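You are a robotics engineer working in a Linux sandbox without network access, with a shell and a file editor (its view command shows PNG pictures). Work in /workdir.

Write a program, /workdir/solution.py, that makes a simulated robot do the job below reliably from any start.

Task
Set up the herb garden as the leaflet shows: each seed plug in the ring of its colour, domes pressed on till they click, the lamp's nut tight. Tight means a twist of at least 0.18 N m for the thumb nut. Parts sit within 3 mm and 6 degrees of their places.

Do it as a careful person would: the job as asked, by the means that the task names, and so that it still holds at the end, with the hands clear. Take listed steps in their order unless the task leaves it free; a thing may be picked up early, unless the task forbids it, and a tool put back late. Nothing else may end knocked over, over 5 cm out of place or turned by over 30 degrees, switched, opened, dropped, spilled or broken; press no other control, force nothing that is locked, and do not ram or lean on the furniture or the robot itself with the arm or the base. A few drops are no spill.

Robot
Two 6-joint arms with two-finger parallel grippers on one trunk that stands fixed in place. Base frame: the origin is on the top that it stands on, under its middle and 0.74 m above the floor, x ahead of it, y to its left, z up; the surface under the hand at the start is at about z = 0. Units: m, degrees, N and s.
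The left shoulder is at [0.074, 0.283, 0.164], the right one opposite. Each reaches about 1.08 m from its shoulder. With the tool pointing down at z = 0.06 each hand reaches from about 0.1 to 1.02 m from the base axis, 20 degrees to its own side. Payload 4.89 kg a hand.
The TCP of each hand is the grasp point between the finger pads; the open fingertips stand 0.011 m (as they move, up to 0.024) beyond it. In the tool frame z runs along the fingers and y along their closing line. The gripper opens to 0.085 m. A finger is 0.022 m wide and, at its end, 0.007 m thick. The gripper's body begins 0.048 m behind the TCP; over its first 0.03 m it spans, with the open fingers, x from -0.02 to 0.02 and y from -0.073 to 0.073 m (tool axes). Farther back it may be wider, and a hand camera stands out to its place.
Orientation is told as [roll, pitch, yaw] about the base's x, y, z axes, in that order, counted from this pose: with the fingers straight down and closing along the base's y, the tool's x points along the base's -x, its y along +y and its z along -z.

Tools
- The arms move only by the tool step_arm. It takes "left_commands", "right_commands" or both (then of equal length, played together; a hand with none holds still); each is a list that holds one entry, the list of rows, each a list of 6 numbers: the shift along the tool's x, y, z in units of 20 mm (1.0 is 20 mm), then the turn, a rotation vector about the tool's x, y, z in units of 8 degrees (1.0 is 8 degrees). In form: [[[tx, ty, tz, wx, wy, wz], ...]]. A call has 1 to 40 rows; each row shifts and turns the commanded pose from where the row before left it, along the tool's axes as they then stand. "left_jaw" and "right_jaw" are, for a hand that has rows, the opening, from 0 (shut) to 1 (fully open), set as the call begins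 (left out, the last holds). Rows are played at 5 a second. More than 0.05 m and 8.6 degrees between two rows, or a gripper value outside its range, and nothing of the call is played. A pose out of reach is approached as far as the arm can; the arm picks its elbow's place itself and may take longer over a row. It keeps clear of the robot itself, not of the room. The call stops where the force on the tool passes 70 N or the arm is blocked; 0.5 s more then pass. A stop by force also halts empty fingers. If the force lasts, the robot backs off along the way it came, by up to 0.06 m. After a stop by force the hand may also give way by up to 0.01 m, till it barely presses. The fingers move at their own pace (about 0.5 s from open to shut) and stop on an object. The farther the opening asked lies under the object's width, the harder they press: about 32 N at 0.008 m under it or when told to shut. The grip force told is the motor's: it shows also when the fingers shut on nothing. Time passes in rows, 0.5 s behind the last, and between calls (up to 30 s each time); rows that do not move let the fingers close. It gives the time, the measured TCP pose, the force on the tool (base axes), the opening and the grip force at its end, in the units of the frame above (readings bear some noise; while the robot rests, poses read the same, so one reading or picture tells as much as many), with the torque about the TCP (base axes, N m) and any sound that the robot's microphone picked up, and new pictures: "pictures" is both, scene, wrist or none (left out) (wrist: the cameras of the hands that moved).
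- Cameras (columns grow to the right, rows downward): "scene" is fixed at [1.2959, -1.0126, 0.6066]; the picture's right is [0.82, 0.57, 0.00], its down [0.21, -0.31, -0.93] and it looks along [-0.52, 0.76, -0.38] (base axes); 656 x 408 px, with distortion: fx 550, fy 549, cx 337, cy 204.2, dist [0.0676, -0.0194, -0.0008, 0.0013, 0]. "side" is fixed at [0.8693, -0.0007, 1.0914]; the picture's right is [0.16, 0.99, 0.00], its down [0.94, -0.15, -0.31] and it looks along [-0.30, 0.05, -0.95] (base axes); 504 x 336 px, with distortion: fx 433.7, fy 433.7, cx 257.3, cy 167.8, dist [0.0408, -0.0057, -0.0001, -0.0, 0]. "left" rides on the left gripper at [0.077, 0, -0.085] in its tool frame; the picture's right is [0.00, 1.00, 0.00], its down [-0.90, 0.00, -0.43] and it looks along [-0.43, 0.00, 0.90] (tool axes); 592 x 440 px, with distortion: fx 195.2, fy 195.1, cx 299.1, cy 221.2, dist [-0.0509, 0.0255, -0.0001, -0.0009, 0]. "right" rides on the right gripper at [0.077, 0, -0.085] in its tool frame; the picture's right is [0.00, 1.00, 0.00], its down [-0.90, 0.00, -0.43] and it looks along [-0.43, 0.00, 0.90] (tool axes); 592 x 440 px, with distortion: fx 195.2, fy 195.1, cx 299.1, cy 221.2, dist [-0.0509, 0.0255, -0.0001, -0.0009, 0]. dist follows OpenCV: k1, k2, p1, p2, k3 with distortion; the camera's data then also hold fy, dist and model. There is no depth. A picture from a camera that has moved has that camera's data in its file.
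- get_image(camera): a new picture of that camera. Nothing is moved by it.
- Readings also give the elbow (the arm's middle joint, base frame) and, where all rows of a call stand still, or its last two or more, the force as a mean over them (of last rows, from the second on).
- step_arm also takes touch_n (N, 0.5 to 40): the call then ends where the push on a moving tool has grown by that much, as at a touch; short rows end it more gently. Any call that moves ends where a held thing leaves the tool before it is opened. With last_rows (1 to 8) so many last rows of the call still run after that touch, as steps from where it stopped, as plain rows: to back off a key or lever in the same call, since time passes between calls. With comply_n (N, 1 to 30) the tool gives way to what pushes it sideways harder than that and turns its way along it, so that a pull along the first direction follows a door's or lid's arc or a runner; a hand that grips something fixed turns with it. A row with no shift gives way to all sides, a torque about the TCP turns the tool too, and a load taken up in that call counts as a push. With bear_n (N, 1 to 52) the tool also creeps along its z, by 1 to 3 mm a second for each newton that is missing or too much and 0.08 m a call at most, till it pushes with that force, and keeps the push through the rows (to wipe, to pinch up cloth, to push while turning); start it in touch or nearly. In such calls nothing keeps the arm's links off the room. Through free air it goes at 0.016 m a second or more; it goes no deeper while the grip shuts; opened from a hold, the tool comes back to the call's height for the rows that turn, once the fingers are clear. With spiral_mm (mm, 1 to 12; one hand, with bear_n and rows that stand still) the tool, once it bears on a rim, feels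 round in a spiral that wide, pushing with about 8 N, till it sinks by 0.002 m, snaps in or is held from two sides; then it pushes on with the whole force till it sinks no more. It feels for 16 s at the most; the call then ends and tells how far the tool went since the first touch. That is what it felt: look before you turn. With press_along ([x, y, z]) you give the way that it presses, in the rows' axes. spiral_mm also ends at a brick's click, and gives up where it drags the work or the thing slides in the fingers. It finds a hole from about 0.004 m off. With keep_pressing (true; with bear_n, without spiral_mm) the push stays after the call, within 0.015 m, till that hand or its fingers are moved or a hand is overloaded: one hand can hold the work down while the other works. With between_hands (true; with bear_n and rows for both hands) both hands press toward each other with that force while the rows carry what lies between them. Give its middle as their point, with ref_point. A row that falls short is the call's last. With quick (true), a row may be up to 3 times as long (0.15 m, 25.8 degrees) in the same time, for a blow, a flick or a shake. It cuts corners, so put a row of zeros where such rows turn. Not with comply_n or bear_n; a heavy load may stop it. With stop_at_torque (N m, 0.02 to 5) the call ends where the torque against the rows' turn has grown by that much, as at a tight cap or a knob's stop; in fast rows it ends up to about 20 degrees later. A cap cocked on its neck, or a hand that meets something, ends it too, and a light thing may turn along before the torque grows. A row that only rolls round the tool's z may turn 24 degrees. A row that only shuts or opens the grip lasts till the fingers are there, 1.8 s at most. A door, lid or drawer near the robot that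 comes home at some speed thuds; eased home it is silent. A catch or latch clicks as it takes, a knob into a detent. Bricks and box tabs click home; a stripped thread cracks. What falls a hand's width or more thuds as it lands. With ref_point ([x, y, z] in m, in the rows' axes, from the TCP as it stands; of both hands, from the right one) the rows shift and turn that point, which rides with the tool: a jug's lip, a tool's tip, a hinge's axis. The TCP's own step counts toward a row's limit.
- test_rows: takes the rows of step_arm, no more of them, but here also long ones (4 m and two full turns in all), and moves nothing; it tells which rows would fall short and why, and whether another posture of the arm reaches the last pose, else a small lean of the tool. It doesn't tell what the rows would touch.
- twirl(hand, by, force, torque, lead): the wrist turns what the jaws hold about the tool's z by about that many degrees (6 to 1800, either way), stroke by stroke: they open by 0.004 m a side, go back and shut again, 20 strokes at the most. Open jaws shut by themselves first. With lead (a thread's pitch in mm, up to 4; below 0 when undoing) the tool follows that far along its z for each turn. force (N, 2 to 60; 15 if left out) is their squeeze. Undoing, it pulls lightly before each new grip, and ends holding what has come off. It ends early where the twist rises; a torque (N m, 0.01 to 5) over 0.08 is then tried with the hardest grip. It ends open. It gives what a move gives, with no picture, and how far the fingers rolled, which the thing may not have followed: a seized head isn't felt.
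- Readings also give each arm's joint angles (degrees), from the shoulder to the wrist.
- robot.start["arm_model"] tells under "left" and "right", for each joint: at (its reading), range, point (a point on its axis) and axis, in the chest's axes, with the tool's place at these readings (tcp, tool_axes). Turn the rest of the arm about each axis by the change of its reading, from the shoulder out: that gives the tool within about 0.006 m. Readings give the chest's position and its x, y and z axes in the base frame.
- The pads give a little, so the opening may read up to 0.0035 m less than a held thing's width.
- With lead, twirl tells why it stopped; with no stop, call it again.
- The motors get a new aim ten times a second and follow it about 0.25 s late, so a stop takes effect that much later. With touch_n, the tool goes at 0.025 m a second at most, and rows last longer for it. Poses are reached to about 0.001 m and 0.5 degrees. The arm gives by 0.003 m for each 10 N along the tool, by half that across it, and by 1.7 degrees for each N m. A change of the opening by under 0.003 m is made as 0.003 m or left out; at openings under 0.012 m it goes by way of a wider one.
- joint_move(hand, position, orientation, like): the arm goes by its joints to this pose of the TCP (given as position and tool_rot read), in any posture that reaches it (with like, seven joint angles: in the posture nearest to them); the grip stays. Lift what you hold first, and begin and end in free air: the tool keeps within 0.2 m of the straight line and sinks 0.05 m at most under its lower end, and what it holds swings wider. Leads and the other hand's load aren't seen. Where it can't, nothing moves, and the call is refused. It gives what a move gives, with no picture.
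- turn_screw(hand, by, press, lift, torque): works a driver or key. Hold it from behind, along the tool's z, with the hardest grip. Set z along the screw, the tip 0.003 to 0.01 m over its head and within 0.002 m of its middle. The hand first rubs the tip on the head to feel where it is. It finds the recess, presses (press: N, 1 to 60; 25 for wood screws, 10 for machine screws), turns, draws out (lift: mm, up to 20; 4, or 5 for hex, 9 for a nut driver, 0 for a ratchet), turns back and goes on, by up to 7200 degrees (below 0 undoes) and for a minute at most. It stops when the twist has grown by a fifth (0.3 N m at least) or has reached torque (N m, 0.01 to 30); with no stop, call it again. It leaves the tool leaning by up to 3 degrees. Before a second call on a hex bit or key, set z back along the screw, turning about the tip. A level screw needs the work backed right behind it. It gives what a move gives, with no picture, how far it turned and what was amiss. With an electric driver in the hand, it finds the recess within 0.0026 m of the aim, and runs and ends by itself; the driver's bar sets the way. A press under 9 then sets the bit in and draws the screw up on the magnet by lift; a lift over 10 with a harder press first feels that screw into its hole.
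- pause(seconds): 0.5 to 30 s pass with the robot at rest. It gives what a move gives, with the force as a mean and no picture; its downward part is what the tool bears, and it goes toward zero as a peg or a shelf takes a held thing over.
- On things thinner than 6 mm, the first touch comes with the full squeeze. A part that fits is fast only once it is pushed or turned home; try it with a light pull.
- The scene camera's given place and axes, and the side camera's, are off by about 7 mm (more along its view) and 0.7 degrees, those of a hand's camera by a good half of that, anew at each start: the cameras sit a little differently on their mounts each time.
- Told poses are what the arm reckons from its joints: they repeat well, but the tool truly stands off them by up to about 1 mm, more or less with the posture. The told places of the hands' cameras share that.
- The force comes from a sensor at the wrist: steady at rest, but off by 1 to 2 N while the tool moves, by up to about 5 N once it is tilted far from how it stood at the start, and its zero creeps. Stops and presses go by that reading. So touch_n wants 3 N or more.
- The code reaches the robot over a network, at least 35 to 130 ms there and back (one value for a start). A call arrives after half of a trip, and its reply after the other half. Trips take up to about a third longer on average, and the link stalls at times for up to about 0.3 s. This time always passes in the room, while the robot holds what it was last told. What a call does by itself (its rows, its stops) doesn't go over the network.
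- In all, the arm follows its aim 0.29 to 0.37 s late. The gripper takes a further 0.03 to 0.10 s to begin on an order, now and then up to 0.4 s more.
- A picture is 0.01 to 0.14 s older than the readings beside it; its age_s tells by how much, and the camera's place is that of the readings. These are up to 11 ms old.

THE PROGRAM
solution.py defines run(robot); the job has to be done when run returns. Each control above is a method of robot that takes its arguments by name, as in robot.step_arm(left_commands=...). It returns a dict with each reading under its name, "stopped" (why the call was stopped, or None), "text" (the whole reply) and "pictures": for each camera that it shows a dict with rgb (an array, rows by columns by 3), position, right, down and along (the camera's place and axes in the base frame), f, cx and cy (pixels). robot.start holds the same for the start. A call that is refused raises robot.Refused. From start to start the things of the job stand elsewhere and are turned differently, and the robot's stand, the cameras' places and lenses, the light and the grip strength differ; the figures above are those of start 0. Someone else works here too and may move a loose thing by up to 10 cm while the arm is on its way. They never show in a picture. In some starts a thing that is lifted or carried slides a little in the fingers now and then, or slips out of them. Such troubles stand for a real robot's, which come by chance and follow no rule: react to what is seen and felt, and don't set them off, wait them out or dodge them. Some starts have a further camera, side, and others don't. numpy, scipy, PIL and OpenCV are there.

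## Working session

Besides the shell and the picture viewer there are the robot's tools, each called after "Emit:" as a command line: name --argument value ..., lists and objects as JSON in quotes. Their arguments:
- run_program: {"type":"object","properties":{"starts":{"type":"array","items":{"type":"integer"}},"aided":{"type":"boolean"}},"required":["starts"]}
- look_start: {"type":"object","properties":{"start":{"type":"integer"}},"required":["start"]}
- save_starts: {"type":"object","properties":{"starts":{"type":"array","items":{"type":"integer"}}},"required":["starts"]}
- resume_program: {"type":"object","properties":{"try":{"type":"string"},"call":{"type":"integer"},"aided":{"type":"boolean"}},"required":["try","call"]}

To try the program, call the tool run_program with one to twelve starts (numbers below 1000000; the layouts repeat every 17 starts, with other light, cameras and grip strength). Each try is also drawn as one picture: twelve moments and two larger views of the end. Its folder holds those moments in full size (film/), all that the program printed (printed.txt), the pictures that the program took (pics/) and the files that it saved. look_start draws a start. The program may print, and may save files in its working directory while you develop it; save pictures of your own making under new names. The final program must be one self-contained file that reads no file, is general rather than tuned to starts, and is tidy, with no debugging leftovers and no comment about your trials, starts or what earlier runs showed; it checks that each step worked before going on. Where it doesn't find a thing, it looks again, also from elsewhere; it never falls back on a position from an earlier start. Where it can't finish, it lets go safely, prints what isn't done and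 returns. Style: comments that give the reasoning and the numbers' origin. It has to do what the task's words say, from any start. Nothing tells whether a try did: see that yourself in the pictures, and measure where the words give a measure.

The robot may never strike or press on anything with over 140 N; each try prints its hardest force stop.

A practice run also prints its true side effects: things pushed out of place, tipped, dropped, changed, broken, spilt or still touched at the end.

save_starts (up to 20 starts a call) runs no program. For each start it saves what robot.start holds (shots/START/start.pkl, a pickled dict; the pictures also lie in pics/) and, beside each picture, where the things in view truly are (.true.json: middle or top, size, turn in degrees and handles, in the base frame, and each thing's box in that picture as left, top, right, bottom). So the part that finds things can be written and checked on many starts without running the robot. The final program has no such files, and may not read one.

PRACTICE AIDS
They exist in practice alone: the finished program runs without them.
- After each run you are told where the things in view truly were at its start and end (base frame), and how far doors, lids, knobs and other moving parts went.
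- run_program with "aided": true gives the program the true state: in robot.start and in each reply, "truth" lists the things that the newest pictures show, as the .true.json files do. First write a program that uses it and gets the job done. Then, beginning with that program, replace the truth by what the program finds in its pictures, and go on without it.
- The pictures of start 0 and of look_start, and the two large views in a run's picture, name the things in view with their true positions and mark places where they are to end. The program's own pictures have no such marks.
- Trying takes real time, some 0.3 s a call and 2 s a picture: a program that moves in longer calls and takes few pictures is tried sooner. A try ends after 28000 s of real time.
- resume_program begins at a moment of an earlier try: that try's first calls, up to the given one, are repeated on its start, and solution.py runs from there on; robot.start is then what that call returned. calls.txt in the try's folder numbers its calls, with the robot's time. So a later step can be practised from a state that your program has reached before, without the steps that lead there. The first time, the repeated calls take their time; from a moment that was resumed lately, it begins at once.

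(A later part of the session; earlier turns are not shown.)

```bash
cd /workdir; cat src/3_arm.py src/4_plan.py
```

```text
# -------------------------------------------------------------------- arms

class Mishap(Exception):
    """Something did not go as it should; the step may be tried again."""


DOWN = frame(axes=np.diag([-1.0, 1.0, -1.0]))   # the tool at orientation [0, 0, 0]
JOINTS = [0, 1, 3, 4, 5, 6]                     # the third of the seven told angles is no joint
CAMERA_OFFSET = 0.077                           # along the tool's x


def pointing_down(place, yaw=0.0):
    return frame(place) @ turn(Z, yaw) @ DOWN


def line(start, goal, roll=0.0, pace=0.028):
    """Poses for rows along a straight line, eased at both ends.

    `roll` is the part of the turn that the last joint makes, which decides the
    way round. Easing peaks at 1.5 times the mean, and a row may hold 0.05 m and 8.6 degrees.
    """
    rest = turn_of(relative(start, goal @ turn(Z, -roll)))
    shift = goal[:3, 3] - start[:3, 3]
    count = int(max(np.linalg.norm(shift) / pace, np.linalg.norm(rest + roll * Z) / 5.4)) + 2
    evenly = np.arange(1, count + 1) / count
    return [shifted(start @ turn(rest, share) @ turn(Z, share * roll), share * shift)
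            for share in evenly ** 2 * (3 - 2 * evenly)]


class Arm:
    """One arm: its readings, its kinematics, what it holds, and its plain moves."""

    def __init__(self, robot, side):
        start, model = robot.start, robot.start["arm_model"][side]
        chest = frame(start["chest position"], np.transpose(start["chest axes"]))
        self.robot, self.side = robot, side
        self.zero, self.limits = np.array(model["at"])[JOINTS], np.array(model["range"])[JOINTS]
        self.pivots = carry(chest, np.array(model["point"])[JOINTS])
        self.axes = np.array(model["axis"])[JOINTS] @ chest[:3, :3].T
        self.home = chest @ frame(model["tcp"], np.transpose(model["tool_axes"]))
        self.roll_sign = np.sign(self.axes[5] @ self.home[:3, 2])
        self.outward = np.sign(self.pivots[0, 1]) * Y
        self.load = None        # the thing in the fingers
        self.grasp = None       # its pose in the tool's frame
        self.asked = 0.085      # the opening that the jaws were last told
        self.clicked = False
        self.read(start)
        self.unloaded = self.force[2]   # what the sensor reads in free air
        self.parking = self.tool
        self.camera = Camera(start["pictures"][side], self.tool)

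    def read(self, reply):
        roll_pitch_yaw = Rotation.from_euler("xyz", reply[f"{self.side}_tool_rot"], degrees=True)
        self.tool = frame(reply[f"{self.side}_position"], roll_pitch_yaw.as_matrix()) @ DOWN
        self.aim = self.tool
        self.opening = reply[f"{self.side}_width"]
        self.force = np.array(reply[f"{self.side}_ft_force"])
        self.stopped = reply.get("stopped")
        self.clicked |= any(line.startswith("heard") and ("snap" in line or "click" in line)
                            for line in reply.get("text", "").splitlines())
        if self.load:
            self.load.pose = self.tool @ self.grasp

    def forward(self, joints):
        """The tool's pose at these joint angles, and each joint's pivot and axis."""
        motion, pivots, axes = np.eye(4), [], []
        for pivot, axis, change in zip(self.pivots, self.axes, np.radians(joints - self.zero)):
            pivots.append(carry(motion, pivot))
            axes.append(motion[:3, :3] @ axis)
            motion = motion @ twist(np.r_[0, 0, 0, axis * change], pivot)
        return motion @ self.home, np.array(pivots), np.array(axes)

    def solve(self, tool):
        """The joint angles for this pose in the arm's usual posture, or None if it has none."""
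        joints, change = self.zero.copy(), relative(self.home, tool)
        joints[5] += self.roll_sign * np.degrees(np.arctan2(change[1, 0] - change[0, 1],
                                                            change[0, 0] + change[1, 1]))
        for _ in range(20):
            reached, pivots, axes = self.forward(joints)
            error = np.r_[tool[:3, 3] - reached[:3, 3],
                          np.radians(turn_of(tool @ np.linalg.inv(reached)))]
            if abs(error).max() < 1e-4:
                joints[5] = (joints[5] + 180) % 360 - 180
                inside = (joints > self.limits[:, 0] + 3) & (joints < self.limits[:, 1] - 3)
                return joints if inside.all() else None
            rates = np.c_[np.cross(axes, reached[:3, 3] - pivots), axes].T
            step = np.linalg.solve(rates.T @ rates + 1e-4 * np.eye(6), rates.T @ error)
            joints += np.degrees(step / max(1, abs(step).max() / 0.5))
        return None

    def skeleton(self, joints):
        """The arm as a chain of balls, from the shoulder to the gripper's body: centres and radii.

        The upper arm stands beside the base, on its inner side, and the housing of
        the shoulder farther still. That swings forward when the arm swings out, so
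        the arc along which it has come must be free as well.
        """
        tool, pivots, axes = self.forward(joints)
        elbow = pivots[2] + axes[1] * ((pivots[1] - pivots[2]) @ axes[1])
        housing = pivots[1] + 0.05 * unit(pivots[1] - pivots[0])
        arc = [pivots[0] + carry(turn(Z, -self.outward[1] * swing), housing - pivots[0])
               for swing in range(6, 50, 6)]
        corners = [housing, pivots[1], elbow, *pivots[2:], carry(tool, -0.15 * Z)]
        links = [np.linspace(a, b, 2 + int(np.linalg.norm(b - a) / 0.02))
                 for a, b in itertools.pairwise(corners)]
        centres = np.vstack([arc, *links])
        return centres, np.where(np.arange(len(centres)) < len(arc) + len(links[0]), 0.07, 0.052)

    def play(self, poses, opening=None, **options):
        """One call of step_arm through these poses. Raises if the load is gone afterwards."""
        steps = [relative(a, b) for a, b in itertools.pairwise([self.aim, *poses])]
        rows = [np.r_[step[:3, 3] / 0.02, turn_of(step) / 8].tolist() for step in steps]
        options[f"{self.side}_commands"] = [rows]
        if opening is not None:
            self.asked = float(np.clip(opening, 0, 0.085))
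            options[f"{self.side}_jaw"] = self.asked / 0.085
        self.read(self.robot.step_arm(**options))
        if not self.stopped:
            # Rows go on from the last aim, which the arm reaches in steps of 1 mm and 0.5 degrees.
            off = relative(self.tool, poses[-1])
            self.aim = self.tool @ twist(np.r_[off[:3, 3].clip(-0.55 * MM, 0.55 * MM),
                                               np.radians(turn_of(off).clip(-0.3, 0.3))], np.zeros(3))
        if self.load and self.empty:
            raise Mishap(f"the {self.load.kind.name} is not in the fingers")

    @property
    def empty(self):
        return self.opening < self.asked + 2 * MM

    def wait(self, rows=2, **options):
        self.play([self.aim] * rows, **options)

    def follow(self, poses, opening=None):
        """Go through these poses in free air."""
        for first in range(0, len(poses), 40):
            self.play(poses[first:first + 40], opening)
            if self.stopped and "left the tool" in self.stopped:
                # Only a jolt, since play() found the load still there: go on from here.
                rest = poses[first:]
                distances = [np.linalg.norm(relative(self.tool, pose) - np.eye(4)) for pose in rest]
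                nearest = int(np.argmin(distances))
                return self.follow(line(self.tool, rest[nearest]) + rest[nearest + 1:], opening)
            if self.stopped:
                raise Mishap(f"the {self.side} arm was stopped: {self.stopped}")
        self.unloaded = self.force[2]

    def settle(self, goal):
        """Go a short way to this pose, and again if a push before has left the aim elsewhere."""
        for _ in range(3):
            off = relative(self.aim, goal)
            if abs(off[:3, 3]).max() < 0.15 * MM and abs(turn_of(off)).max() < 0.1:
                return
            self.follow(line(self.aim, goal, pace=0.012) + [goal])

    def rise(self, height):
        self.follow(line(self.aim, shifted(self.aim, height * Z), pace=0.02))

    def lower(self, depth):
        """Go straight down till something is touched; rows of 2.5 mm end it gently."""
        count = min(40, int(depth / 0.0025) + 1)
        self.play([shifted(self.aim, -Z * depth * (row + 1) / count) for row in range(count)],
                  touch_n=4)

    def sink(self, lowest, force):
        """Go down till the load rests on something; False if nothing bears it above that height."""
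        for _ in range(15):
            if self.tool[2, 3] < lowest + MM:
                break
            self.lower(self.aim[2, 3] - lowest)
            if not self.stopped:
                break
            # A scrape along a guide ends the feeling move too, but gives way to a steady push.
            touched = self.tool[2, 3]
            self.press(force)
            if touched - self.tool[2, 3] < 1.2 * MM and self.force[2] - self.unloaded > force / 2:
                return True
        return False

    def press(self, force):
        self.wait(3, bear_n=float(np.clip(force + self.unloaded, 1, 52)),
                  press_along=(-Z @ self.tool[:3, :3]).tolist())

    def let_go(self, opening):
        self.load = None
        self.wait(3, opening=opening)

    def look(self):
        picture = self.robot.get_image(camera=self.side)["pictures"][self.side]
        return View(picture, self.camera, self.tool, self.opening, self.load)


# ---------------------------------------------------------------- planning

TRAY = 5 * MM       # the floor of the trays, over the table
SPARE = 10 * MM     # the jaws open this much wider than a part


@dataclass
class Grasp:
    arm: Arm
    hold: np.ndarray    # the tool's pose in the part's frame
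    width: float


def holds(part):
    """The ways to take this part as it lies: the tool's pose in its frame, and the width."""
    kind = part.kind
    for lean, (way, width) in itertools.product(kind.leans, kind.closings):
        axes = np.c_[np.cross(way, -Z), way, -Z] @ turn(Y, lean)[:3, :3]
        # A leaning fingertip, 22 mm wide, reaches lowest with its corner.
        slant = np.radians(abs(lean))
        beyond = MM * (kind.reach - 11 * np.sin(slant)) / np.cos(slant) - fingertip(width * MM)
        tool = part.pose @ frame(MM * np.array(kind.grip) + beyond * axes[:, 2], axes)
        short = min(part.foot, TRAY) + 1.5 * MM - hand(tool, width * MM).foot
        if angle(tool[:3, 2], -Z) < 66 and abs(tool[2, 1]) < 0.12 and short < 10 * MM:
            yield relative(part.pose, shifted(tool, max(short, 0) * Z)), width * MM


class Room:
    """What stands in one arm's way: these things, and the other arm where it parks."""

    def __init__(self, arm, other, things):
        self.arm, self.costs = arm, {}
        self.things = [*things, hand(other.parking, 0.085)]
        points = np.vstack([thing.points for thing in self.things])
        centres, radii = other.skeleton(other.solve(other.parking))
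        self.centres, self.radii = np.vstack([points, centres]), np.r_[np.zeros(len(points)), radii]

    def for_links(self, joints):
        """How much room the arm's links have; none if the arm can't get there."""
        if joints is None:
            return -np.inf
        centres, radii = self.arm.skeleton(joints)
        return (cdist(centres, self.centres) - radii[:, None] - self.radii).min()

    def cost(self, tool, opening):
        """How little this pose of the hand is to be liked; infinite if it can't be had.

        One unit is 30 degrees of lean, or a thing 7 mm from the hand.
        """
        key = (*(tool.ravel() * 2000).round(), opening)
        if key not in self.costs:
            self.costs[key] = np.inf
            joints, above = self.arm.solve(tool), self.arm.solve(shifted(tool, 0.07 * Z))
            if (links := min(self.for_links(joints), self.for_links(above))) > 5 * MM:
                gaps = np.array([gap(hand(tool, opening), thing, 0.015) for thing in self.things])
                if (gaps > MM).all():
                    self.costs[key] = (angle(tool[:3, 2], -Z) / 30 + abs(joints[5]) / 400
                                       + 2 * ramp(gaps, 0.015, 0).sum() + 3 * ramp(links, 0.03, 0))
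        return self.costs[key]

    def best_seat(self, kind, hold, seat, opening, coming_from):
        """Of the turns about z in which the part fits its seat, the best: (cost, turn)."""
        wrist, options = self.arm.solve(coming_from)[5], [(np.inf, 0)]
        for spin in kind.spins:
            tool = shifted(seat, kind.play * MM * Z) @ turn(Z, spin) @ hold
            cost = self.cost(tool, opening)
            if np.isfinite(cost):
                # From the tank's back the camera sees socket and stud; from the front it doesn't.
                blind = 0 if kind.round else 1 - tool[:3, 0] @ seat[:3, 1]
                options.append((cost + blind + abs(self.arm.solve(tool)[5] - wrist) / 400, spin))
        return min(options)

    def best_grasp(self, part, seat):
        """The best way for this arm to take the part so that it can also set it: (cost, grasp)."""
        options = [(self.cost(part.pose @ hold, width + SPARE), hold, width)
                   for hold, width in holds(part)]
        least, best = np.inf, None
        for cost, hold, width in sorted(options, key=lambda option: option[0]):
            if cost >= least:
                break
            cost += self.best_seat(part.kind, hold, seat, width + SPARE, part.pose @ hold)[0]
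            if cost < least:
                least, best = cost, Grasp(self.arm, hold, width)
        # Other things being equal, the part goes to the arm on its side.
        return least + 4 * abs(part.middle[1] - self.arm.pivots[0, 1]), best

    def is_free(self, tool, opening, links=0.012):
        """Whether the arm can pass through this pose with room to spare.

        Hand and load stay above 9 cm, which clears any part that stands where none is known.
        """
        arm, joints = self.arm, self.arm.solve(tool)
        movers = [hand(tool, opening)] + ([Thing(arm.load.kind, tool @ arm.grasp)] if arm.load else [])
        return (min(mover.foot for mover in movers) > 0.09 and self.for_links(joints) > links
                and all(gap(a, b) > 0.016 for a in movers for b in self.things))

    def near(self, tool, opening):
        """The free pose nearest to this one: higher, or where the arm swings or stretches less."""
        back = unit((self.arm.pivots[0] - tool[:3, 3]) * (1, 1, 0))
        ways = itertools.product(np.arange(0, 0.35, 0.015), np.arange(0, 0.26, 0.025),
                                 (-self.arm.outward, back))
        for up, aside, way in sorted(ways, key=lambda way: way[0] + 1.5 * way[1]):
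            pose = shifted(tool, up * Z + aside * way)
            if self.is_free(pose, opening):
                return pose
        raise Mishap(f"the {self.arm.side} arm can't get there")

    def route(self, goal, opening):
        """Rows to the goal: up, across at the lowest height that is free, and down."""
        arm = self.arm
        # Where an end of the way is tight for the links, the way need not be wider.
        links = min(0.012, *(self.for_links(joints) - 0.002 for pose in (arm.tool, goal)
                             if (joints := arm.solve(pose)) is not None), 1)
        start, end = arm.tool, goal
        low, high = sorted((start[2, 3], end[2, 3]))
        for height in high + 0.015 * np.arange(int((low - high) / 0.015), 27):
            # An end of the way stays lower where the arm reaches no higher.
            start, end = (pose if arm.solve(raised) is None else raised for pose in (start, end)
                          for raised in [shifted(pose, max(height - pose[2, 3], 0) * Z)])
            if height < high or (first := arm.solve(start)) is None:
                continue
            if (last := arm.solve(end)) is None:
                continue
            across = line(start, end, arm.roll_sign * (last[5] - first[5]))
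            if all(self.is_free(pose, opening, links) for pose in (end, start, *across)):
                up = line(arm.tool, start) if start[2, 3] > arm.tool[2, 3] + 1e-6 else []
                down = line(end, goal) if end[2, 3] > goal[2, 3] + 1e-6 else []
                return up + across + down + [goal]
        raise Mishap(f"the {arm.side} arm finds no free way")
```

```bash
cd /workdir; cat src/5_task.py
```

```text
# -------------------------------------------------------------------- task

# Places for the TCP from which the table before the robot is searched: first the
# two sides of the tank, where the parts are laid out, then all that is in reach.
SPOTS = [(0.52, -0.34), (0.54, -0.45), (0.52, 0.18), (0.54, 0.29),
         (0.45, 0.23), (0.62, 0.25), (0.62, -0.4), (0.45, -0.38)]
MORE_SPOTS = [(x, y) for x in (0.4, 0.55, 0.7) for y in np.arange(-0.6, 0.61, 0.15)]

# Where a part lands on a rim, it is tried again this far aside (mm): the fits leave 0.8 mm.
ASIDE = [(0, 0), (0, 0), (0, 1.2), (0, -1.2), (1.2, 0), (-1.2, 0), (0, 2.4), (0, -2.4),
         (1.2, 1.2), (-1.2, -1.2), (-1.2, 1.2), (1.2, -1.2)]

NEEDED_TWIST = 0.18     # N m, from the task
TRIES = 6               # for each step

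# The sheet is taken by its faces, 2 cm under the middle of its top edge.
LEAFLET_HOLD = frame(MM * np.array([0, 138, 246])) @ turn(X, -30) @ DOWN


def camera_over(tool):
    """The tool set back so that the camera looks down on the place where the fingers were."""
    if tool[2, 0] < -0.2:       # leaning with the camera lowermost, it can't look straight down
        return tool
    return shifted(tool, -CAMERA_OFFSET * tool[:3, 0] * (1, 1, 0))


class Gardener:
    """Knows where everything is, and does the leaflet's steps."""

    def __init__(self, robot):
        self.robot = robot
        self.right, self.left = Arm(robot, "right"), Arm(robot, "left")
        self.fixed = []     # the leaflet, which is to be kept clear of
        self.loose = []     # the parts that lie about or are in a hand
        self.built = {}     # the tank and what is on it, by the names in STEPS
        self.laid_out = []          # the parts where they were found, which marks the trays
        self.fallen = set()         # the kinds of which one may have fallen over
        self.leaflet_home = None    # where the leaflet stood, while it is set aside
        self.last_seen = None       # where the part in hand, or the last one, was seen
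        self.taken_from = None

    def others(self, *these):
        return [thing for thing in (*self.fixed, *self.loose, *self.built.values())
                if thing not in these]

    def partner(self, arm):
        return self.left if arm is self.right else self.right

    def arm_for(self, place):
        return self.left if place[1] > 0.02 else self.right

    def room(self, arm, *without):
        return Room(arm, self.partner(arm), self.others(arm.load, *without))

    # ---- getting about

    def park(self, arm):
        if np.linalg.norm(arm.tool - arm.parking) > 0.05:
            arm.follow(self.room(arm).route(arm.parking, arm.opening))

    def choose_parking(self):
        """Drawn back, over the garden's height and as far to its own side as the leaflet allows."""
        for arm in (self.right, self.left):
            wanted = pointing_down((0.35, 0, 0.38) + 0.45 * arm.outward)
            arm.parking = self.room(arm).near(wanted, 0.085)

    def travel(self, arm, goal, opening=None):
        self.park(self.partner(arm))
        arm.follow(self.room(arm).route(goal, opening or arm.opening), opening)

    def look_from(self, arm, tool, opening=None):
        """A picture from this pose, or from as near it as is free."""
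        self.travel(arm, self.room(arm).near(tool, opening or arm.opening), opening)
        return arm.look()

    # ---- the leaflet

    def find_leaflet(self):
        """It stands between robot and parts, where the upper arms could lean on it."""
        # High and near, the upper arm stands steep. The picture's long side runs toward the robot.
        for arm, y, yaw in ((self.right, -0.18, 90), (self.left, 0.15, -90), (self.right, 0, 90)):
            view = self.look_from(arm, pointing_down((0.4, y, 0.42), yaw))
            for leaflet in search(LEAFLET, view, [], 0)[:1]:
                self.fixed = [Thing(LEAFLET, upright(leaflet.pose, 0))]
                fit(self.fixed, [view], [], spread(10, 0, 0, 2))
                self.choose_parking()
                return True
        return False

    def better_place_for_leaflet(self):
        """A pose in which it leaves the shoulders more room over the parts, if they need it."""
        leaflet, tank = self.fixed[0], self.built["tank"]
        tools = [min((part.pose @ hold for hold, _ in holds(part)), key=lambda tool: tool[2, 2],
                     default=pointing_down(part.middle)) for part in self.loose]
        tools += [pointing_down((*spot, 0.24)) for spot in SPOTS if self.missing()]
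        reaches = [(self.arm_for(tool[:3, 3]), tool) for tool in tools]
        reaches += [(arm, pointing_down(carry(tank.pose, MM * np.array([x, 0, 125]))))
                    for x in RINGS.values() for arm in (self.right, self.left)]
        balls = [arm.skeleton(joints) for arm, tool in reaches for up in (0, 0.1)
                 if (joints := arm.solve(shifted(tool, up * Z))) is not None]
        centres, radii = (np.concatenate(column) for column in zip(*balls))
        low = (centres[:, 0] < 0.4) & (centres[:, 2] < 0.4)

        def room_left(thing):
            # Over 4 cm is as good as any, and of such places the nearest is the best.
            room = (cdist(centres[low], thing.points).min(1) - radii[low]).min()
            return min(room, 0.04) - 0.01 * np.linalg.norm(thing.middle - leaflet.middle)

        # It goes farther forward than it stands only when it is known what lies there.
        farthest = leaflet.points[:, 0].max() if self.missing() else 0.35
        places = [Thing(LEAFLET, frame((x, y, 0)) @ turn(Z, 90))
                  for x in np.arange(0.25, farthest, 0.008) for y in np.arange(-0.08, 0.09, 0.01)]
        # The trays' rims stand up to 35 mm beyond the parts in them.
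        taken = self.others(leaflet) + self.laid_out
        best = next((place for place in sorted(places, key=room_left, reverse=True)
                     if all(gap(place, thing, 0.05) > 0.045 for thing in taken)), leaflet)
        return best.pose if room_left(leaflet) < min(0.02, room_left(best) - 0.006) else None

    def carry_leaflet(self, goal):
        """Take the leaflet by its top edge, lift it over the trays' rims and set it at this pose."""
        arm, leaflet = self.right, self.fixed[0]
        self.fixed.append(Thing(LEAFLET, goal))
        self.choose_parking()
        self.fixed.pop()
        hold, back = leaflet.pose @ LEAFLET_HOLD, frame(-0.075 * Z)
        self.travel(arm, hold @ back, 0.05)
        try:
            arm.play(line(arm.aim, hold, pace=0.005), touch_n=4)
            if not arm.stopped:
                arm.wait(4, opening=0)
            if not 1.5 * MM < arm.opening < 6 * MM:     # the sheet is 3 mm thick
                raise Mishap("the fingers did not close on the leaflet")
            arm.follow(line(arm.aim, shifted(hold, 0.02 * Z), pace=0.006))
            arm.follow(line(arm.aim, shifted(goal @ LEAFLET_HOLD, 0.02 * Z), pace=0.012))
            arm.follow(line(arm.aim, goal @ LEAFLET_HOLD, pace=0.004))
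        finally:
            leaflet.pose = upright(arm.tool @ np.linalg.inv(LEAFLET_HOLD), 0)
            arm.let_go(0.05)
            arm.follow(line(arm.aim, arm.aim @ back))

    def shift_leaflet(self, goal):
        for _ in range(TRIES):
            if self.find_leaflet():
                if abs(self.fixed[0].points - carry(goal, LEAFLET.points)).max() < 0.012:
                    return
                try:
                    self.carry_leaflet(goal)
                except Mishap as trouble:
                    print(f"The leaflet has to be taken again: {trouble}.")
        raise Mishap("the leaflet could not be moved")

    def make_room(self):
        if self.fixed and (place := self.better_place_for_leaflet()) is not None:
            if self.leaflet_home is None:
                self.leaflet_home = self.fixed[0].pose
            self.shift_leaflet(place)

    # ---- finding things

    def calibrate(self, arm):
        """Find how the camera sits, from four views of the tank, which stands level on the table.

        Half a turn of the wrist tells the camera's place, near and far views
        its tilt, and the shifts along the tank its turn.
        """
        tank, views = self.built["tank"], []
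        arm.camera.mount = arm.camera.told
        for yaw, along, height in ((80, 0.05, 0.27), (70, -0.04, 0.13),
                                   (-100, 0.04, 0.13), (-90, -0.05, 0.27)):
            place = carry(tank.pose, (along, 0, height))
            views.append(self.look_from(arm, pointing_down(place, yaw)))
            if fit([tank], views, self.others(tank), spread(15, 0, 0, 3), (12, 7, 4, 2, 2),
                   camera=arm.camera) < 0.45:
                raise Mishap("the tank is not where it was seen")
        # Only the socket tells its back from its front.
        about = Thing(TANK, tank.pose @ turn(Z, 180))
        if sum(agreement([about], view, []) - agreement([tank], view, []) for view in views) > 0:
            tank.pose = about.pose
            fit([tank], views, self.others(tank), spread(3, 0, 0, 1), camera=arm.camera)

    def find_tank(self):
        for spot in sorted(MORE_SPOTS, key=lambda spot: np.hypot(spot[0] - 0.56, spot[1])):
            try:
                self.built.clear()
                view = self.look_from(self.arm_for(spot), pointing_down((*spot, 0.3), 80))
                for tank in search(TANK, view, self.others(), 0)[:1]:
                    self.built["tank"] = Thing(TANK, upright(tank.pose, 0))
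                    self.calibrate(self.right)
                    self.calibrate(self.left)
                    return
            except Mishap as trouble:
                print(f"Looking again: {trouble}.")
        raise Mishap("the tank was not found")

    def missing(self):
        return [kind for kind, count in KIT.items()
                if sum(thing.kind is kind for thing in self.others()) < count]

    def forget_moved(self, view):
        """Strike off the loose parts that this view should show and doesn't; return them."""
        gone = [thing for thing in self.loose if in_plain_sight(thing, view, self.others(thing))
                and fit([replace(thing)], [view], self.others(thing), spread(3, 2, 1, 3)) < 0.45]
        self.loose = [thing for thing in self.loose if thing not in gone]
        return gone

    def take_stock(self, views):
        """Add the missing parts that the last view shows and an earlier one bears out."""
        self.forget_moved(views[-1])
        for kind in self.missing() if len(views) > 1 else ():
            others, borne_out = self.others(), []
            for thing in search(kind, views[-1], others, TRAY, kind in self.fallen):
                earlier = [view for view in views[:-1] if in_plain_sight(thing, view, others)]
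                if earlier:
                    thing.sure = fit([thing], [*earlier[-2:], views[-1]], others, spread(5, 5, 1, 3))
                    # Parts mostly lie as they were laid out, which decides where looks don't.
                    usual = abs(thing.tilt - kind.rests[0][1]) < 20
                    borne_out += [(thing.sure + 0.12 * usual, thing)] if thing.sure > 0.6 else []
            for _, thing in sorted(borne_out, key=lambda pair: -pair[0]):
                # Where two things claim one place, the one that is clearly better borne out stays.
                rivals = [other for other in self.others() if gap(thing, other) < -4 * MM]
                if kind in self.missing() and all(rival in self.loose and rival.kind is not kind
                                                  and rival.sure < thing.sure - 0.1
                                                  for rival in rivals):
                    self.loose = [other for other in self.loose if other not in rivals] + [thing]

    def survey(self, spots, done):
        """Look down from one spot after another till done() holds."""
        views = []
        for spot in spots:
            if done():
                return
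            try:
                views.append(self.look_from(self.arm_for(spot), pointing_down((*spot, 0.24)), 0.085))
                self.take_stock(views)
            except Mishap as trouble:
                print(f"Looking from elsewhere: {trouble}.")

    def look_around(self, place):
        """Search for what is missing round this place: things are moved by 10 cm at most."""
        spots = [place[:2] + (0.04 + x, y) for x, y in ((0, -0.04), (0, 0.04), (-0.08, 0.1),
                                                        (-0.08, -0.1), (0.08, -0.1), (0.08, 0.1))]
        self.survey(spots, lambda: not self.missing())

    def find(self, kind):
        """The loose parts of this kind; the whole table is searched if none is known."""
        def known():
            return [thing for thing in self.loose if thing.kind is kind]

        near = self.right.tool[:2, 3] if self.last_seen is None else self.last_seen[:2]
        if not known():
            self.fallen.add(kind)
        self.survey(sorted(MORE_SPOTS, key=lambda spot: np.linalg.norm(spot - near)), known)
        if not known():
            raise Mishap(f"no {kind.name} was found")
        return known()

    def follow_garden(self, view):
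        """Fit the tank, with all that is on it, to this view; False if it isn't there."""
        garden = list(self.built.values())
        trial = [replace(thing) for thing in garden]
        if fit(trial, [view], self.others(*garden), spread(3, 0, 0, 1)) < 0.4:
            return False
        for thing, fitted in zip(garden, trial):
            thing.pose = fitted.pose
        return True

    def find_garden(self, arm):
        """Find the tank again from above, within 12 cm and 30 degrees; tell if it was moved."""
        garden = list(self.built.values())
        middle = garden[0].middle
        for yaw in (0, 80, -80):
            view = self.look_from(arm, camera_over(pointing_down((*middle[:2], 0.3), yaw)))
            turns = [twist(np.r_[0, 0, 0, np.radians(spin) * Z], middle) for spin in range(-30, 31, 6)]
            guesses = [[Thing(thing.kind, motion @ thing.pose) for thing in garden] for motion in turns]
            matches = Plan(view, garden[0].top, []).match(guesses, 0.12)
            (_, shift), guess = max(zip(matches, guesses), key=lambda pair: pair[0][0])
            for thing in guess:
                thing.pose = shifted(thing.pose, shift)
            if fit(guess, [view], self.others(*garden), spread(15, 0, 0, 6), (10, 6, 4, 2, 2)) > 0.5:
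                moved = abs(guess[0].points - garden[0].points).max() > 3 * MM
                for thing, fitted in zip(garden, guess):
                    thing.pose = fitted.pose
                return moved
        raise Mishap("the tank is not to be seen")

    # ---- handling parts

    def seat(self, kind, support, offset, views=()):
        """The pose of a part in its seat; with views, the support is measured in them first."""
        measured = Thing(kind.socket or support.kind, support.pose)
        if views:
            # A socket shows too little of itself to tell its turn by.
            doubt = spread(2, 0, 0, 0) if kind.socket else spread(2, 0, support.kind.wobble, 1)
            others = self.others(support) + [view.load for view in views]
            fit([measured], views, others, doubt, (6, 3, 2) if kind.socket else (3, 2, 2),
                about=support.pose)
        place = carry(measured.pose, MM * np.array(offset))
        return frame(place) @ turn(Z, heading(self.built["tank"].pose))

    def measure(self, part, views):
        """Fit a loose part to close views. If it stands on tray or table, its height is known."""
        sure = fit([part], views, self.others(part), spread(3, 3, 1.5, 2))
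        for floor in (TRAY, 0):
            if part.tilt < 5 and len(views) > 1 and abs(part.foot - floor) < 2.5 * MM:
                level = Thing(part.kind, upright(part.pose, floor))
                if fit([level], views, self.others(part), spread(3, 0, 0, 2), (4, 2, 2)) > sure - 0.2:
                    part.pose = level.pose
                break
        return sure

    def pick(self, kind, seat):
        """Take up a part of this kind in a way in which it can be set into the seat."""
        parts = self.find(kind)
        in_the_way = [part for part in parts if gap(part, Thing(kind, seat)) < 0]
        options = [(*self.room(arm, part).best_grasp(part, seat), part)
                   for part in in_the_way or parts for arm in (self.right, self.left)]
        cost, grasp, part = min(options, key=lambda option: option[0])
        if np.isinf(cost):
            self.make_room()
            raise Mishap(f"the {kind.name} can't be taken as it lies")
        arm, opening, views = grasp.arm, grasp.width + SPARE, []
        self.last_seen = part.middle

        def over(clearance):
            tool = part.pose @ grasp.hold
            return shifted(tool, (part.top + clearance - hand(tool, opening).foot) * Z)

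        # One picture from over the part and one from the last moment, since it may get moved.
        for close in (False, True):
            if close:
                self.travel(arm, over(8 * MM))
                views.append(arm.look())
            else:
                views.append(self.look_from(arm, camera_over(over(0.06)), opening))
            for moved in self.forget_moved(views[-1]):
                self.look_around(moved.middle)
                raise Mishap(f"the {moved.kind.name} was not where it had been seen")
            if self.measure(part, views) < 0.3:
                self.loose.remove(part)
                self.look_around(part.middle)
                raise Mishap(f"the {kind.name} does not look as it should")

        arm.settle(over(8 * MM))
        height = (part.pose @ grasp.hold)[2, 3]
        arm.lower(arm.aim[2, 3] - height)
        if arm.tool[2, 3] > height + 3 * MM:
            raise Mishap(f"the fingers met something on the way to the {kind.name}")
        arm.wait(4, opening=grasp.width - kind.squeeze * MM)
        if arm.empty or abs(arm.opening - grasp.width) > 4 * MM:
            raise Mishap(f"the fingers did not close on the {kind.name}")
        # The pads have drawn the part to their middle and turned it flat to them.
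        held = relative(arm.tool, part.pose)
        grip = carry(held, MM * np.array(kind.grip))
        way = held[:3, :3] @ grasp.hold[:3, 1]
        arm.load, arm.grasp = part, twist(np.r_[-grip[1] * Y, np.cross(way, Y)], grip) @ held
        self.taken_from = part.pose
        return arm

    def measure_load(self, arm, view):
        """See how the part sits in the fingers: it may have slid or swung between the pads."""
        part = arm.load
        about = arm.tool @ frame(carry(arm.grasp, MM * np.array(part.kind.grip)))
        doubt = np.r_[MM * np.array([0.5, 0.3, 0.8]), np.radians([0.4, 0.8, 0.4])]

        def trial(slide, swing):
            amounts = np.r_[MM * slide, 0, np.radians(swing), 0]
            guess = Thing(part.kind, twist(amounts, about[:3, 3], about[:3, :3]) @ part.pose)
            sure = fit([guess], [view], self.others(part), doubt, (3, 2, 2), about)
            # It takes clear evidence that the part has moved, and the more the farther.
            moved = np.linalg.norm(slide) + abs(swing)
            return sure - 0.08 * bool(moved) - 0.005 * moved, guess.pose

        trials = [trial(0 * Z, 0)]
        if trials[0][0] < 0.85:
            # It slides up or down, as the hand stands now or stood before.
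            down = unit(-arm.tool[2, :3] * (1, 0, 1))
            ways = [down] if angle(down, Z) < 20 else [down, Z]
            slides = [0 * Z] + [far * way for far in (-9, -6, -3, 3, 6, 9) for way in ways]
            trials += [trial(slide, swing) for slide in slides for swing in range(-12, 13, 2)]
        part.pose = max(trials, key=lambda pair: pair[0])[1]
        arm.grasp = relative(arm.tool, part.pose)

    def place(self, arm, support, offset):
        """Set the held part into its seat and return that; the part stays in the fingers."""
        part, kind = arm.load, arm.load.kind
        asides, views, confirmed = list(ASIDE), [], False

        def over(clearance, aside=(0, 0)):
            place = frame(MM * np.array([*aside, kind.entry + clearance]))
            return seat @ place @ turn(Z, spin) @ np.linalg.inv(arm.grasp)

        def height():
            return (part.pose[2, 3] - seat[2, 3]) / MM

        for _ in range(len(ASIDE) + 8):
            # As in picking, one picture is from over the seat and one from the last moment.
            if views:
                self.travel(arm, over(6))
                views[1:] = [arm.look()]
            else:
                seat = self.seat(kind, support, offset)
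                cost, spin = self.room(arm).best_seat(kind, np.linalg.inv(arm.grasp), seat,
                                                      arm.opening + SPARE, arm.tool)
                if np.isinf(cost):
                    raise Mishap(f"the {kind.name} can't be set as it is held")
                views = [self.look_from(arm, camera_over(over(25)))]
            self.measure_load(arm, views[-1])
            if not self.follow_garden(views[-1]) and not confirmed:
                confirmed, views = not self.find_garden(arm), []
                continue
            seat = self.seat(kind, support, offset, views)
            if len(views) == 1:
                continue
            arm.settle(over(6, asides.pop(0)))
            # 6 N stays under the 7 N that move the tank, and is enough to slip off a bevel.
            lowest = over(-kind.entry - 5)[2, 3]
            borne = arm.sink(lowest, 6)
            # Once it is well inside a socket, it is only friction that holds it up.
            if borne and kind.socket and kind.play < height() < kind.entry - 8:
                borne = arm.sink(lowest, 15)
            if borne and height() < kind.play:
                return seat @ turn(Z, spin)
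            arm.rise(over(6)[2, 3] - arm.aim[2, 3])
            if not asides:
                break
        raise Mishap(f"the {kind.name} does not go in")

    @property
    def clicked(self):
        return self.right.clicked or self.left.clicked

    def click(self, arm):
        """Press harder and harder till the dome clicks, which takes 5 to 45 N."""
        for force in (12, 22, 32, 42, 52):
            if not self.clicked:
                arm.press(force)

    def touch_top(self, arm, part):
        """Set the shut fingertips on the part's top; return how far that is above its place."""
        tool = pointing_down((*part.middle[:2], part.top + fingertip(0)), heading(arm.tool @ DOWN))
        self.travel(arm, shifted(tool, 0.025 * Z))
        arm.wait(4, opening=0)
        if not arm.sink(tool[2, 3] - 0.01, 3):
            raise Mishap(f"the {part.kind.name} is not to be felt")
        return arm.tool[2, 3] - tool[2, 3]

    def press_dome(self, arm, dome):
        """Press it by its top, should it not have clicked while it was held."""
        if not self.clicked:
            self.touch_top(arm, dome)
            self.click(arm)
        if not self.clicked:
            self.loose.append(dome)     # so that it is lifted and set anew
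            raise Mishap("the dome did not click")

    def twirl(self, arm, degrees):
        """Turn the nut on its thread of 1 mm; True once the twist is well over the one asked for."""
        arm.read(self.robot.twirl(hand=arm.side, by=degrees, force=15, lead=float(np.sign(degrees)),
                                  torque=1.4 * NEEDED_TWIST))
        return "twist" in (arm.stopped or "")

    def tighten(self, arm, nut):
        """Run the nut down its six turns, and feel that it is the lamp that stopped it."""
        width = NUT.closings[0][1] * MM
        height = nut.foot + MM * (6 + NUT.grip[2] - NUT.reach) + fingertip(width)
        for attempt in range(3):
            # The hold in which it was set will do, unless that is aslant or the nut has slid.
            grip = pointing_down((*nut.middle[:2], height), heading(arm.tool @ DOWN))
            off = relative(grip, arm.tool)
            if abs(off[:3, 3]).max() > 3.5 * MM or abs(turn_of(off)).max() > 3:
                arm.let_go(width + SPARE)
                self.travel(arm, shifted(grip, 0.025 * Z))
                arm.lower(0.025)
            if attempt:     # it sits askew on the thread or has not caught
                self.twirl(arm, -360)
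                arm.wait(4, opening=0)
                arm.press(6)
            if any(self.twirl(arm, 1800) for _ in range(5)) and self.touch_top(arm, nut) < 3 * MM:
                return
        raise Mishap("the nut did not come tight")

    def sits(self, arm, part):
        """Whether the pictures show this part in its seat; if so, it gets the measured pose."""
        for yaw, back in ((0, False), (0, True), (90, True)):
            tool = pointing_down((*part.middle[:2], part.top + 0.05), heading(arm.tool @ DOWN) + yaw)
            view = self.look_from(arm, camera_over(tool) if back else tool, max(arm.opening, 0.04))
            seen = replace(part)
            # A part that is there has most of its outline borne out, an empty seat a third at most.
            sure = fit([seen], [view], self.others(part), spread(1.5, 0, part.kind.wobble, 1),
                       about=part.pose)
            if sure > 0.5 and np.linalg.norm(seen.pose[:3, 3] - part.pose[:3, 3]) < 3.5 * MM:
                part.pose = seen.pose
                return True
        return False

    def free_hands(self):
        """After a mishap: set down what is held where it came from, open, and look for what fell."""
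        for arm in (self.right, self.left):
            part = arm.load
            if part and not arm.empty:
                tool = self.taken_from @ np.linalg.inv(arm.grasp)
                self.travel(arm, self.room(arm).near(tool, arm.opening))
                arm.follow(line(arm.aim, shifted(tool, 0.015 * Z)))
                arm.lower(0.025)
                arm.let_go(arm.opening + SPARE)
            elif part:
                arm.let_go(0.085)
                self.loose.remove(part)
                self.last_seen = part.middle
                self.fallen.add(part.kind)
                self.look_around(part.middle)

    def set_in(self, kind, support, offset):
        """Take up a part of this kind and leave it in its seat: (arm, part)."""
        arm = self.pick(kind, self.seat(kind, support, offset))
        part = arm.load
        seat = self.place(arm, support, offset)
        if kind is DOME:
            self.click(arm)
        if kind is not NUT:     # which is turned in the same hold
            arm.let_go(arm.opening + SPARE)
        arm.load, part.pose = None, seat
        self.loose.remove(part)
        return arm, part

    def mount(self, name, kind, support, offset):
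        """One try at a step. A part that is nowhere else may be in its seat from the try before."""
        arm, part = self.arm_for(support.middle), Thing(kind, self.seat(kind, support, offset))
        if not (kind in self.missing() and self.sits(arm, part)):
            arm, part = self.set_in(kind, support, offset)
        self.built[name] = part
        try:
            if kind is NUT:
                self.tighten(arm, part)
            if not self.sits(arm, part):
                self.find_garden(arm)
                raise Mishap(f"the {name} is not to be seen in its seat")
            if kind is DOME:
                self.press_dome(arm, part)
        except Mishap:
            del self.built[name]
            raise

    def prepare(self):
        self.find_leaflet()
        self.find_tank()
        self.find_leaflet()     # now with a calibrated camera
        # The leaflet may bar some views at first.
        for _ in range(2):
            self.survey(SPOTS, lambda: not self.missing())
            self.laid_out = [replace(part) for part in self.loose]
            self.make_room()

    def build(self):
        self.prepare()
        for name, kind, support, offset in STEPS:
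            self.right.clicked = self.left.clicked = False
            for _ in range(TRIES):
                try:
                    self.mount(name, kind, self.built[support], offset)
                    print(f"Done: {name}.")
                    break
                except Mishap as trouble:
                    print(f"The {name} has to be tried again: {trouble}.")
                    self.free_hands()
            else:
                raise Mishap(f"the {name} could not be fitted")

    def put_leaflet_back(self):
        if self.leaflet_home is not None:
            self.shift_leaflet(self.leaflet_home)

    def withdraw(self):
        for arm in (self.right, self.left):
            self.park(arm)


def run(robot):
    gardener = Gardener(robot)
    for stage in (gardener.build, gardener.free_hands, gardener.put_leaflet_back, gardener.withdraw):
        try:
            stage()
        except (Mishap, robot.Refused) as trouble:
            print(f"Gave up: {trouble}.")
    left = [name for name, *_ in STEPS if name not in gardener.built]
    print(f"Not done: {', '.join(left)}." if left else "The herb garden is set up.")
```

```bash
cd /workdir/dev; cat tail.py; cat fs.py; cat tr.py; cat lg.py; cat ed.py; cat dry.py; ls ../runs | tail -30
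```

```text
# ---- development only: record the replies
import pickle as _pickle, traceback as _traceback, time as _time
_run = run


class _Recorder:
    def __init__(self, robot):
        self._robot, self.start, self.Refused, self.log = robot, robot.start, robot.Refused, []

    def __getattr__(self, name):
        def call(**arguments):
            cpu = _time.process_time()
            try:
                reply = getattr(self._robot, name)(**arguments)
            except self.Refused as refusal:
                self.log.append((name, arguments, {"refused": str(refusal)}, cpu))
                raise
            kept = dict(reply)
            kept["pictures"] = {c: {k: v for k, v in p.items() if k != "rgb"}
                                for c, p in (reply.get("pictures") or {}).items()}
            self.log.append((name, arguments, kept, cpu))
            extra = [l for l in reply["text"].split("\n") if l.startswith("heard") or "leant" in l]
            if extra and extra != ["heard: snap"]:
                print("   #", len(self.log), extra)
            return reply
        return call


_FITS, _fit, _look = [], fit, Arm.look


def fit(things, views, others, doubt, *a, **k):
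    import sys
    who, T = sys._getframe(1).f_code.co_name, lambda ts: [(t.kind.name, t.pose) for t in ts]
    before = T(things)
    sure = _fit(things, views, others, doubt, *a, **k)
    if who != "search":
        _FITS.append(dict(who=who, n=len(_recorder.log), before=before, after=T(things), others=T(others), doubt=doubt, a=a,
                          sure=sure, views=[(v.n, v.hand.pose, v.opening_, v.camera.mount) for v in views]))
    return sure


def _tagged(self):
    view = _look(self)
    view.n, view.opening_ = len(_recorder.log), self.opening
    return view


Arm.look = _tagged
_print = print


def print(*words):
    _print("[%d]" % len(_recorder.log), *words) if not str(words[0]).startswith("Done") else _DONE.append(len(_recorder.log))


_DONE = []


def run(robot):
    global _recorder
    recorder = _recorder = _Recorder(robot)
    began = _time.time()
    try:
        _run(recorder)
    except Exception:
        print(_traceback.format_exc())
    finally:
        print("calls", len(recorder.log), "cpu %.0f wall %.0f" % (_time.process_time(), _time.time() - began))
        print("steps ended at", _DONE)
        _pickle.dump(_FITS, open("fits.pkl", "wb"))
        _pickle.dump((dict(robot.start), recorder.log), open("record.pkl", "wb"))
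"""the stored fits of a run.  fs.py RUN [from to] [show ids] [scale]"""
from rp import *
KINDS={k.name:k for k in (TANK,LEAFLET,*KIT)}
class Run:
    def __init__(s,run):
        s.R=Replay(run); s.fits=pickle.load(open(s.R.dir+'/fits.pkl','rb')); s.cache={}
    def view(s,spec):
        n,tool,op,mount=spec
        if n not in s.cache:
            p=list(s.R.log[n-1][2]['pictures'].values())[0]; c=cam(); c.mount=mount
            v=View(dict(p,rgb=cv2.imread(s.R.files[n])[:,:,::-1].copy()),c,tool,op); v.n=n; s.cache[n]=v
            if len(s.cache)>40: s.cache.pop(next(iter(s.cache)))
        return s.cache[n]
    def things(s,ts): return [Thing(KINDS[k],p.copy()) for k,p in ts]
    def truth(s,n): return s.R.log[n-1][2].get('truth',[])
    def line(s,i):
        f=s.fits[i]; t=s.things(f['after'])[0]; b=s.things(f['before'])[0]
        return 'fit[%d] %s v%s %.2f %s moved %s%s'%(i,f['who'],[v[0] for v in f['views']],f['sure'],desc(t),np.round((t.middle-b.middle)*1000,1).tolist(),vs_truth(t,s.truth(f['views'][-1][0])))
    def show(s,ids,scale=2,crop=True,path='../tmp/a.png'):
        sheet([overlay(s.view(v),s.things(s.fits[i]['after']),s.things(s.fits[i]['others']),scale=scale,crop=crop,text='%d v%d %.2f'%(i,v[0],s.fits[i]['sure'])) for i in ids for v in s.fits[i]['views']],path,1800)
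if __name__=='__main__':
    r=Run(sys.argv[1]); a,b=int(sys.argv[2]),int(sys.argv[3])
    for n in range(a,min(b,len(r.R.log))+1):
        if r.R.log[n-1][0]!='get_image':
            from lg import brief as br
            print(br(n,*r.R.log[n-1][:3]).replace(', ',',')[:200])
        F=[i for i,f in enumerate(r.fits) if f['n']==n]
        tr=[i for i in F if r.fits[i]['who']=='trial']
        keep=set(tr[:1]+sorted(tr,key=lambda i:-r.fits[i]['sure'])[:1])
        for i in F:
            f=r.fits[i]
            if (f['who']=='forget_moved' and f['sure']>.55) or (f['who']=='trial' and i not in keep): continue
            print('    ',r.line(i))
    if len(sys.argv)>4: r.show(list(map(int,sys.argv[4].split(','))),float(sys.argv[5]) if len(sys.argv)>5 else 2,crop=len(sys.argv)<=6)
"""truth of one thing over a run: tr.py RUN word from to"""
import pickle,sys
st,log=pickle.load(open('/workdir/runs/%s/record.pkl'%sys.argv[1],'rb')); last=None
for i in range(int(sys.argv[3]),min(int(sys.argv[4]),len(log))+1):
    T=[(t['centre'],t['yaw'],t.get('tilt')) for t in log[i-1][2].get('truth',[]) if sys.argv[2] in t['name']]
    if T and T!=last and log[i-1][0]=='get_image': print('#%d'%i,T); last=T
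"""print the raw log of a run: lg.py RUN from to"""
import sys,pickle,numpy as np
def brief(n,nm,args,r):
    if 'refused' in r: return '#%d %s REFUSED %s'%(n,nm,r['refused'])
    if nm=='get_image': return '#%d img %s'%(n,args['camera'])
    h='left' if 'left_commands' in args or args.get('hand')=='left' else 'right'
    return '#%d t%.0f %s%s r%d %s p%s %s F%s w%.1f g%.0f %s %s'%(n,r['t'],'' if nm=='step_arm' else nm+' ',h[0],len(args.get(h+'_commands',[[]])[0]),' '.join('%s=%s'%(k.replace(h+'_',''),round(v,3) if isinstance(v,float) else v) for k,v in args.items() if 'commands' not in k and k not in('press_along','hand')),np.round(np.array(r[h+'_position'])*1000,1).tolist(),r[h+'_tool_rot'],r[h+'_ft_force'],r[h+'_width']*1000,r[h+'_finger_force'],(r['stopped'] or '')[:60],[l for l in r['text'].split('\n') if l.startswith(('heard','fingers rolled')) or 'leant' in l] or '')
if __name__=='__main__':
    st,log=pickle.load(open('/workdir/runs/%s/record.pkl'%sys.argv[1],'rb'))
    for i in range(int(sys.argv[2]),min(int(sys.argv[3]),len(log))+1): print(brief(i,*log[i-1][:3]).replace(', ',','))
def sub(p,old,new):
    s=open(p).read(); assert s.count(old)==1,(p,old[:60],s.count(old)); open(p,'w').write(s.replace(old,new))
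def between(p,a,b,new):
    s=open(p).read(); assert s.count(a)==1,(a,s.count(a)); i=s.index(a); j=s.index(b,i) if b else len(s); open(p,'w').write(s[:i]+new+s[j:])
SH,V,A,P,T=['/workdir/src/%s.py'%n for n in('1_shapes','2_vision','3_arm','4_plan','5_task')]
"""kinematic dry run with ideal vision: dry.py seeds"""
from p1 import *
import traceback,collections
def dry(seed,verbose=False):
    s=seed%17; rng=np.random.default_rng(seed)
    robot=types.SimpleNamespace(start=pickle.load(open(f'../shots/{s}/start.pkl','rb')),Refused=KeyError)
    W=world(s); leaf=W[-1]; tank=[t for t in W if t.kind is TANK][0]; parts=[t for t in W[:-1] if t is not tank]
    moved=None
    if seed>=17:
        for _ in range(200):
            t=tank if rng.random()<.5 else parts[rng.integers(len(parts))]
            a=rng.uniform(0,6.28); d=rng.uniform(.03,.1)*np.array([np.cos(a),np.sin(a),0]); n=Thing(t.kind,shifted(t.pose,d))
            if all(gap(n,o,.05)>(.04 if t is tank else .012) for o in W if o is not t): t.pose=n.pose; moved=(t.kind.name,d.round(2)[:2].tolist()); break
    notes=[]; g=Gardener(robot); rows=[0]; true_leaf=[leaf]
    def play(self,poses,opening=None,**o):
        if opening is not None: self.asked=opening; self.opening=max(opening,getattr(self,'w',0))
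        for a,b in itertools.pairwise([self.aim,*poses]):
            st=relative(a,b)
            if np.linalg.norm(st[:3,3])>.05 or np.linalg.norm(turn_of(st))>8.6: notes.append('long row')
        for p in poses[::2]:
            if self.solve(p) is None: notes.append('unreachable'); break
        rows[0]+=len(poses); self.tool=self.aim=poses[-1]; self.stopped=None
        if self.load: self.load.pose=self.tool@self.grasp
    import itertools
    S.Arm.play=play; S.Arm.look=lambda self: types.SimpleNamespace(load=self.load,tool=self.tool)
    def sink(self,lowest,force):
        self.play([shifted(self.aim,Z*(lowest+(.005 if self.load else .01)-self.aim[2,3])*k/10) for k in range(1,11)]); return True
    S.Arm.sink=sink
    def press(self,f): self.clicked=True
    S.Arm.press=press
    lg=S.Arm.__dict__.get('_lg') or S.Arm.let_go; S.Arm._lg=lg
    def let_go(self,o): self.w=0; lg(self,o)
    S.Arm.let_go=let_go
    S.fit=lambda *a,**k:1.; S.agreement=lambda things,*a: -np.abs(things[0].points-tank.points).max()
    def search(kind,view,*a):
        return [replace(t) for t in [true_leaf[0],tank] if t.kind is kind]
    S.search=search
    g.forget_moved=lambda v:[]; g.measure_load=lambda *a:None; g.follow_garden=lambda v:True; g.twirl=lambda *a:True
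    seen=collections.Counter()
    def take_stock(views):
        for t in parts:
            if np.linalg.norm(t.middle[:2]-views[-1].tool[:2,3]-(-.03,0))<.25:
                seen[t]+=1
                if seen[t]==2: g.loose.append(t)
    g.take_stock=take_stock
    def measure(part,views):
        for a in (g.left,g.right): a.w=0
        g._part=part; return 1
    g.measure=measure
    wait=S.Arm.__dict__.get('_w') or S.Arm.wait; S.Arm._w=wait
    def wait2(self,rows=2,**o):
        f=sys._getframe(1)
        if f.f_code.co_name=='pick': self.w=f.f_locals['grasp'].width
        if f.f_code.co_name=='carry_leaflet': self.w=.003
        if f.f_code.co_name=='touch_top': self.w=0
        wait(self,rows,**o)
    S.Arm.wait=wait2
    cl=g.carry_leaflet
    def carry_leaflet(goal): cl(goal); true_leaf[0]=Thing(LEAFLET,goal)
    g.carry_leaflet=carry_leaflet
    S.print=lambda m: notes.append(m) if not m.startswith('Done') else None
    G=S.Gardener; S.Gardener=lambda r:g; t0=time.time()
    try: S.run(robot)
    except Exception: notes.append(traceback.format_exc())
    S.Gardener=G
    print(seed,moved,'rows',rows[0],'%.0fs'%(time.time()-t0),'LEAF' if g.leaflet_home is not None else '',dict(collections.Counter(notes)),flush=True)
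if __name__=='__main__':
    for seed in eval(sys.argv[1]): dry(seed)
013_start12
013_start13
013_start2
013_start3
013_start4
013_start5
014_start10
014_start11
014_start14
014_start15
014_start16
014_start19
014_start20
014_start29
014_start6
014_start7
014_start8
014_start9
015_start17
015_start18
015_start21
015_start22
015_start23
015_start24
015_start25
015_start26
015_start27
015_start28
015_start30
015_start31
```

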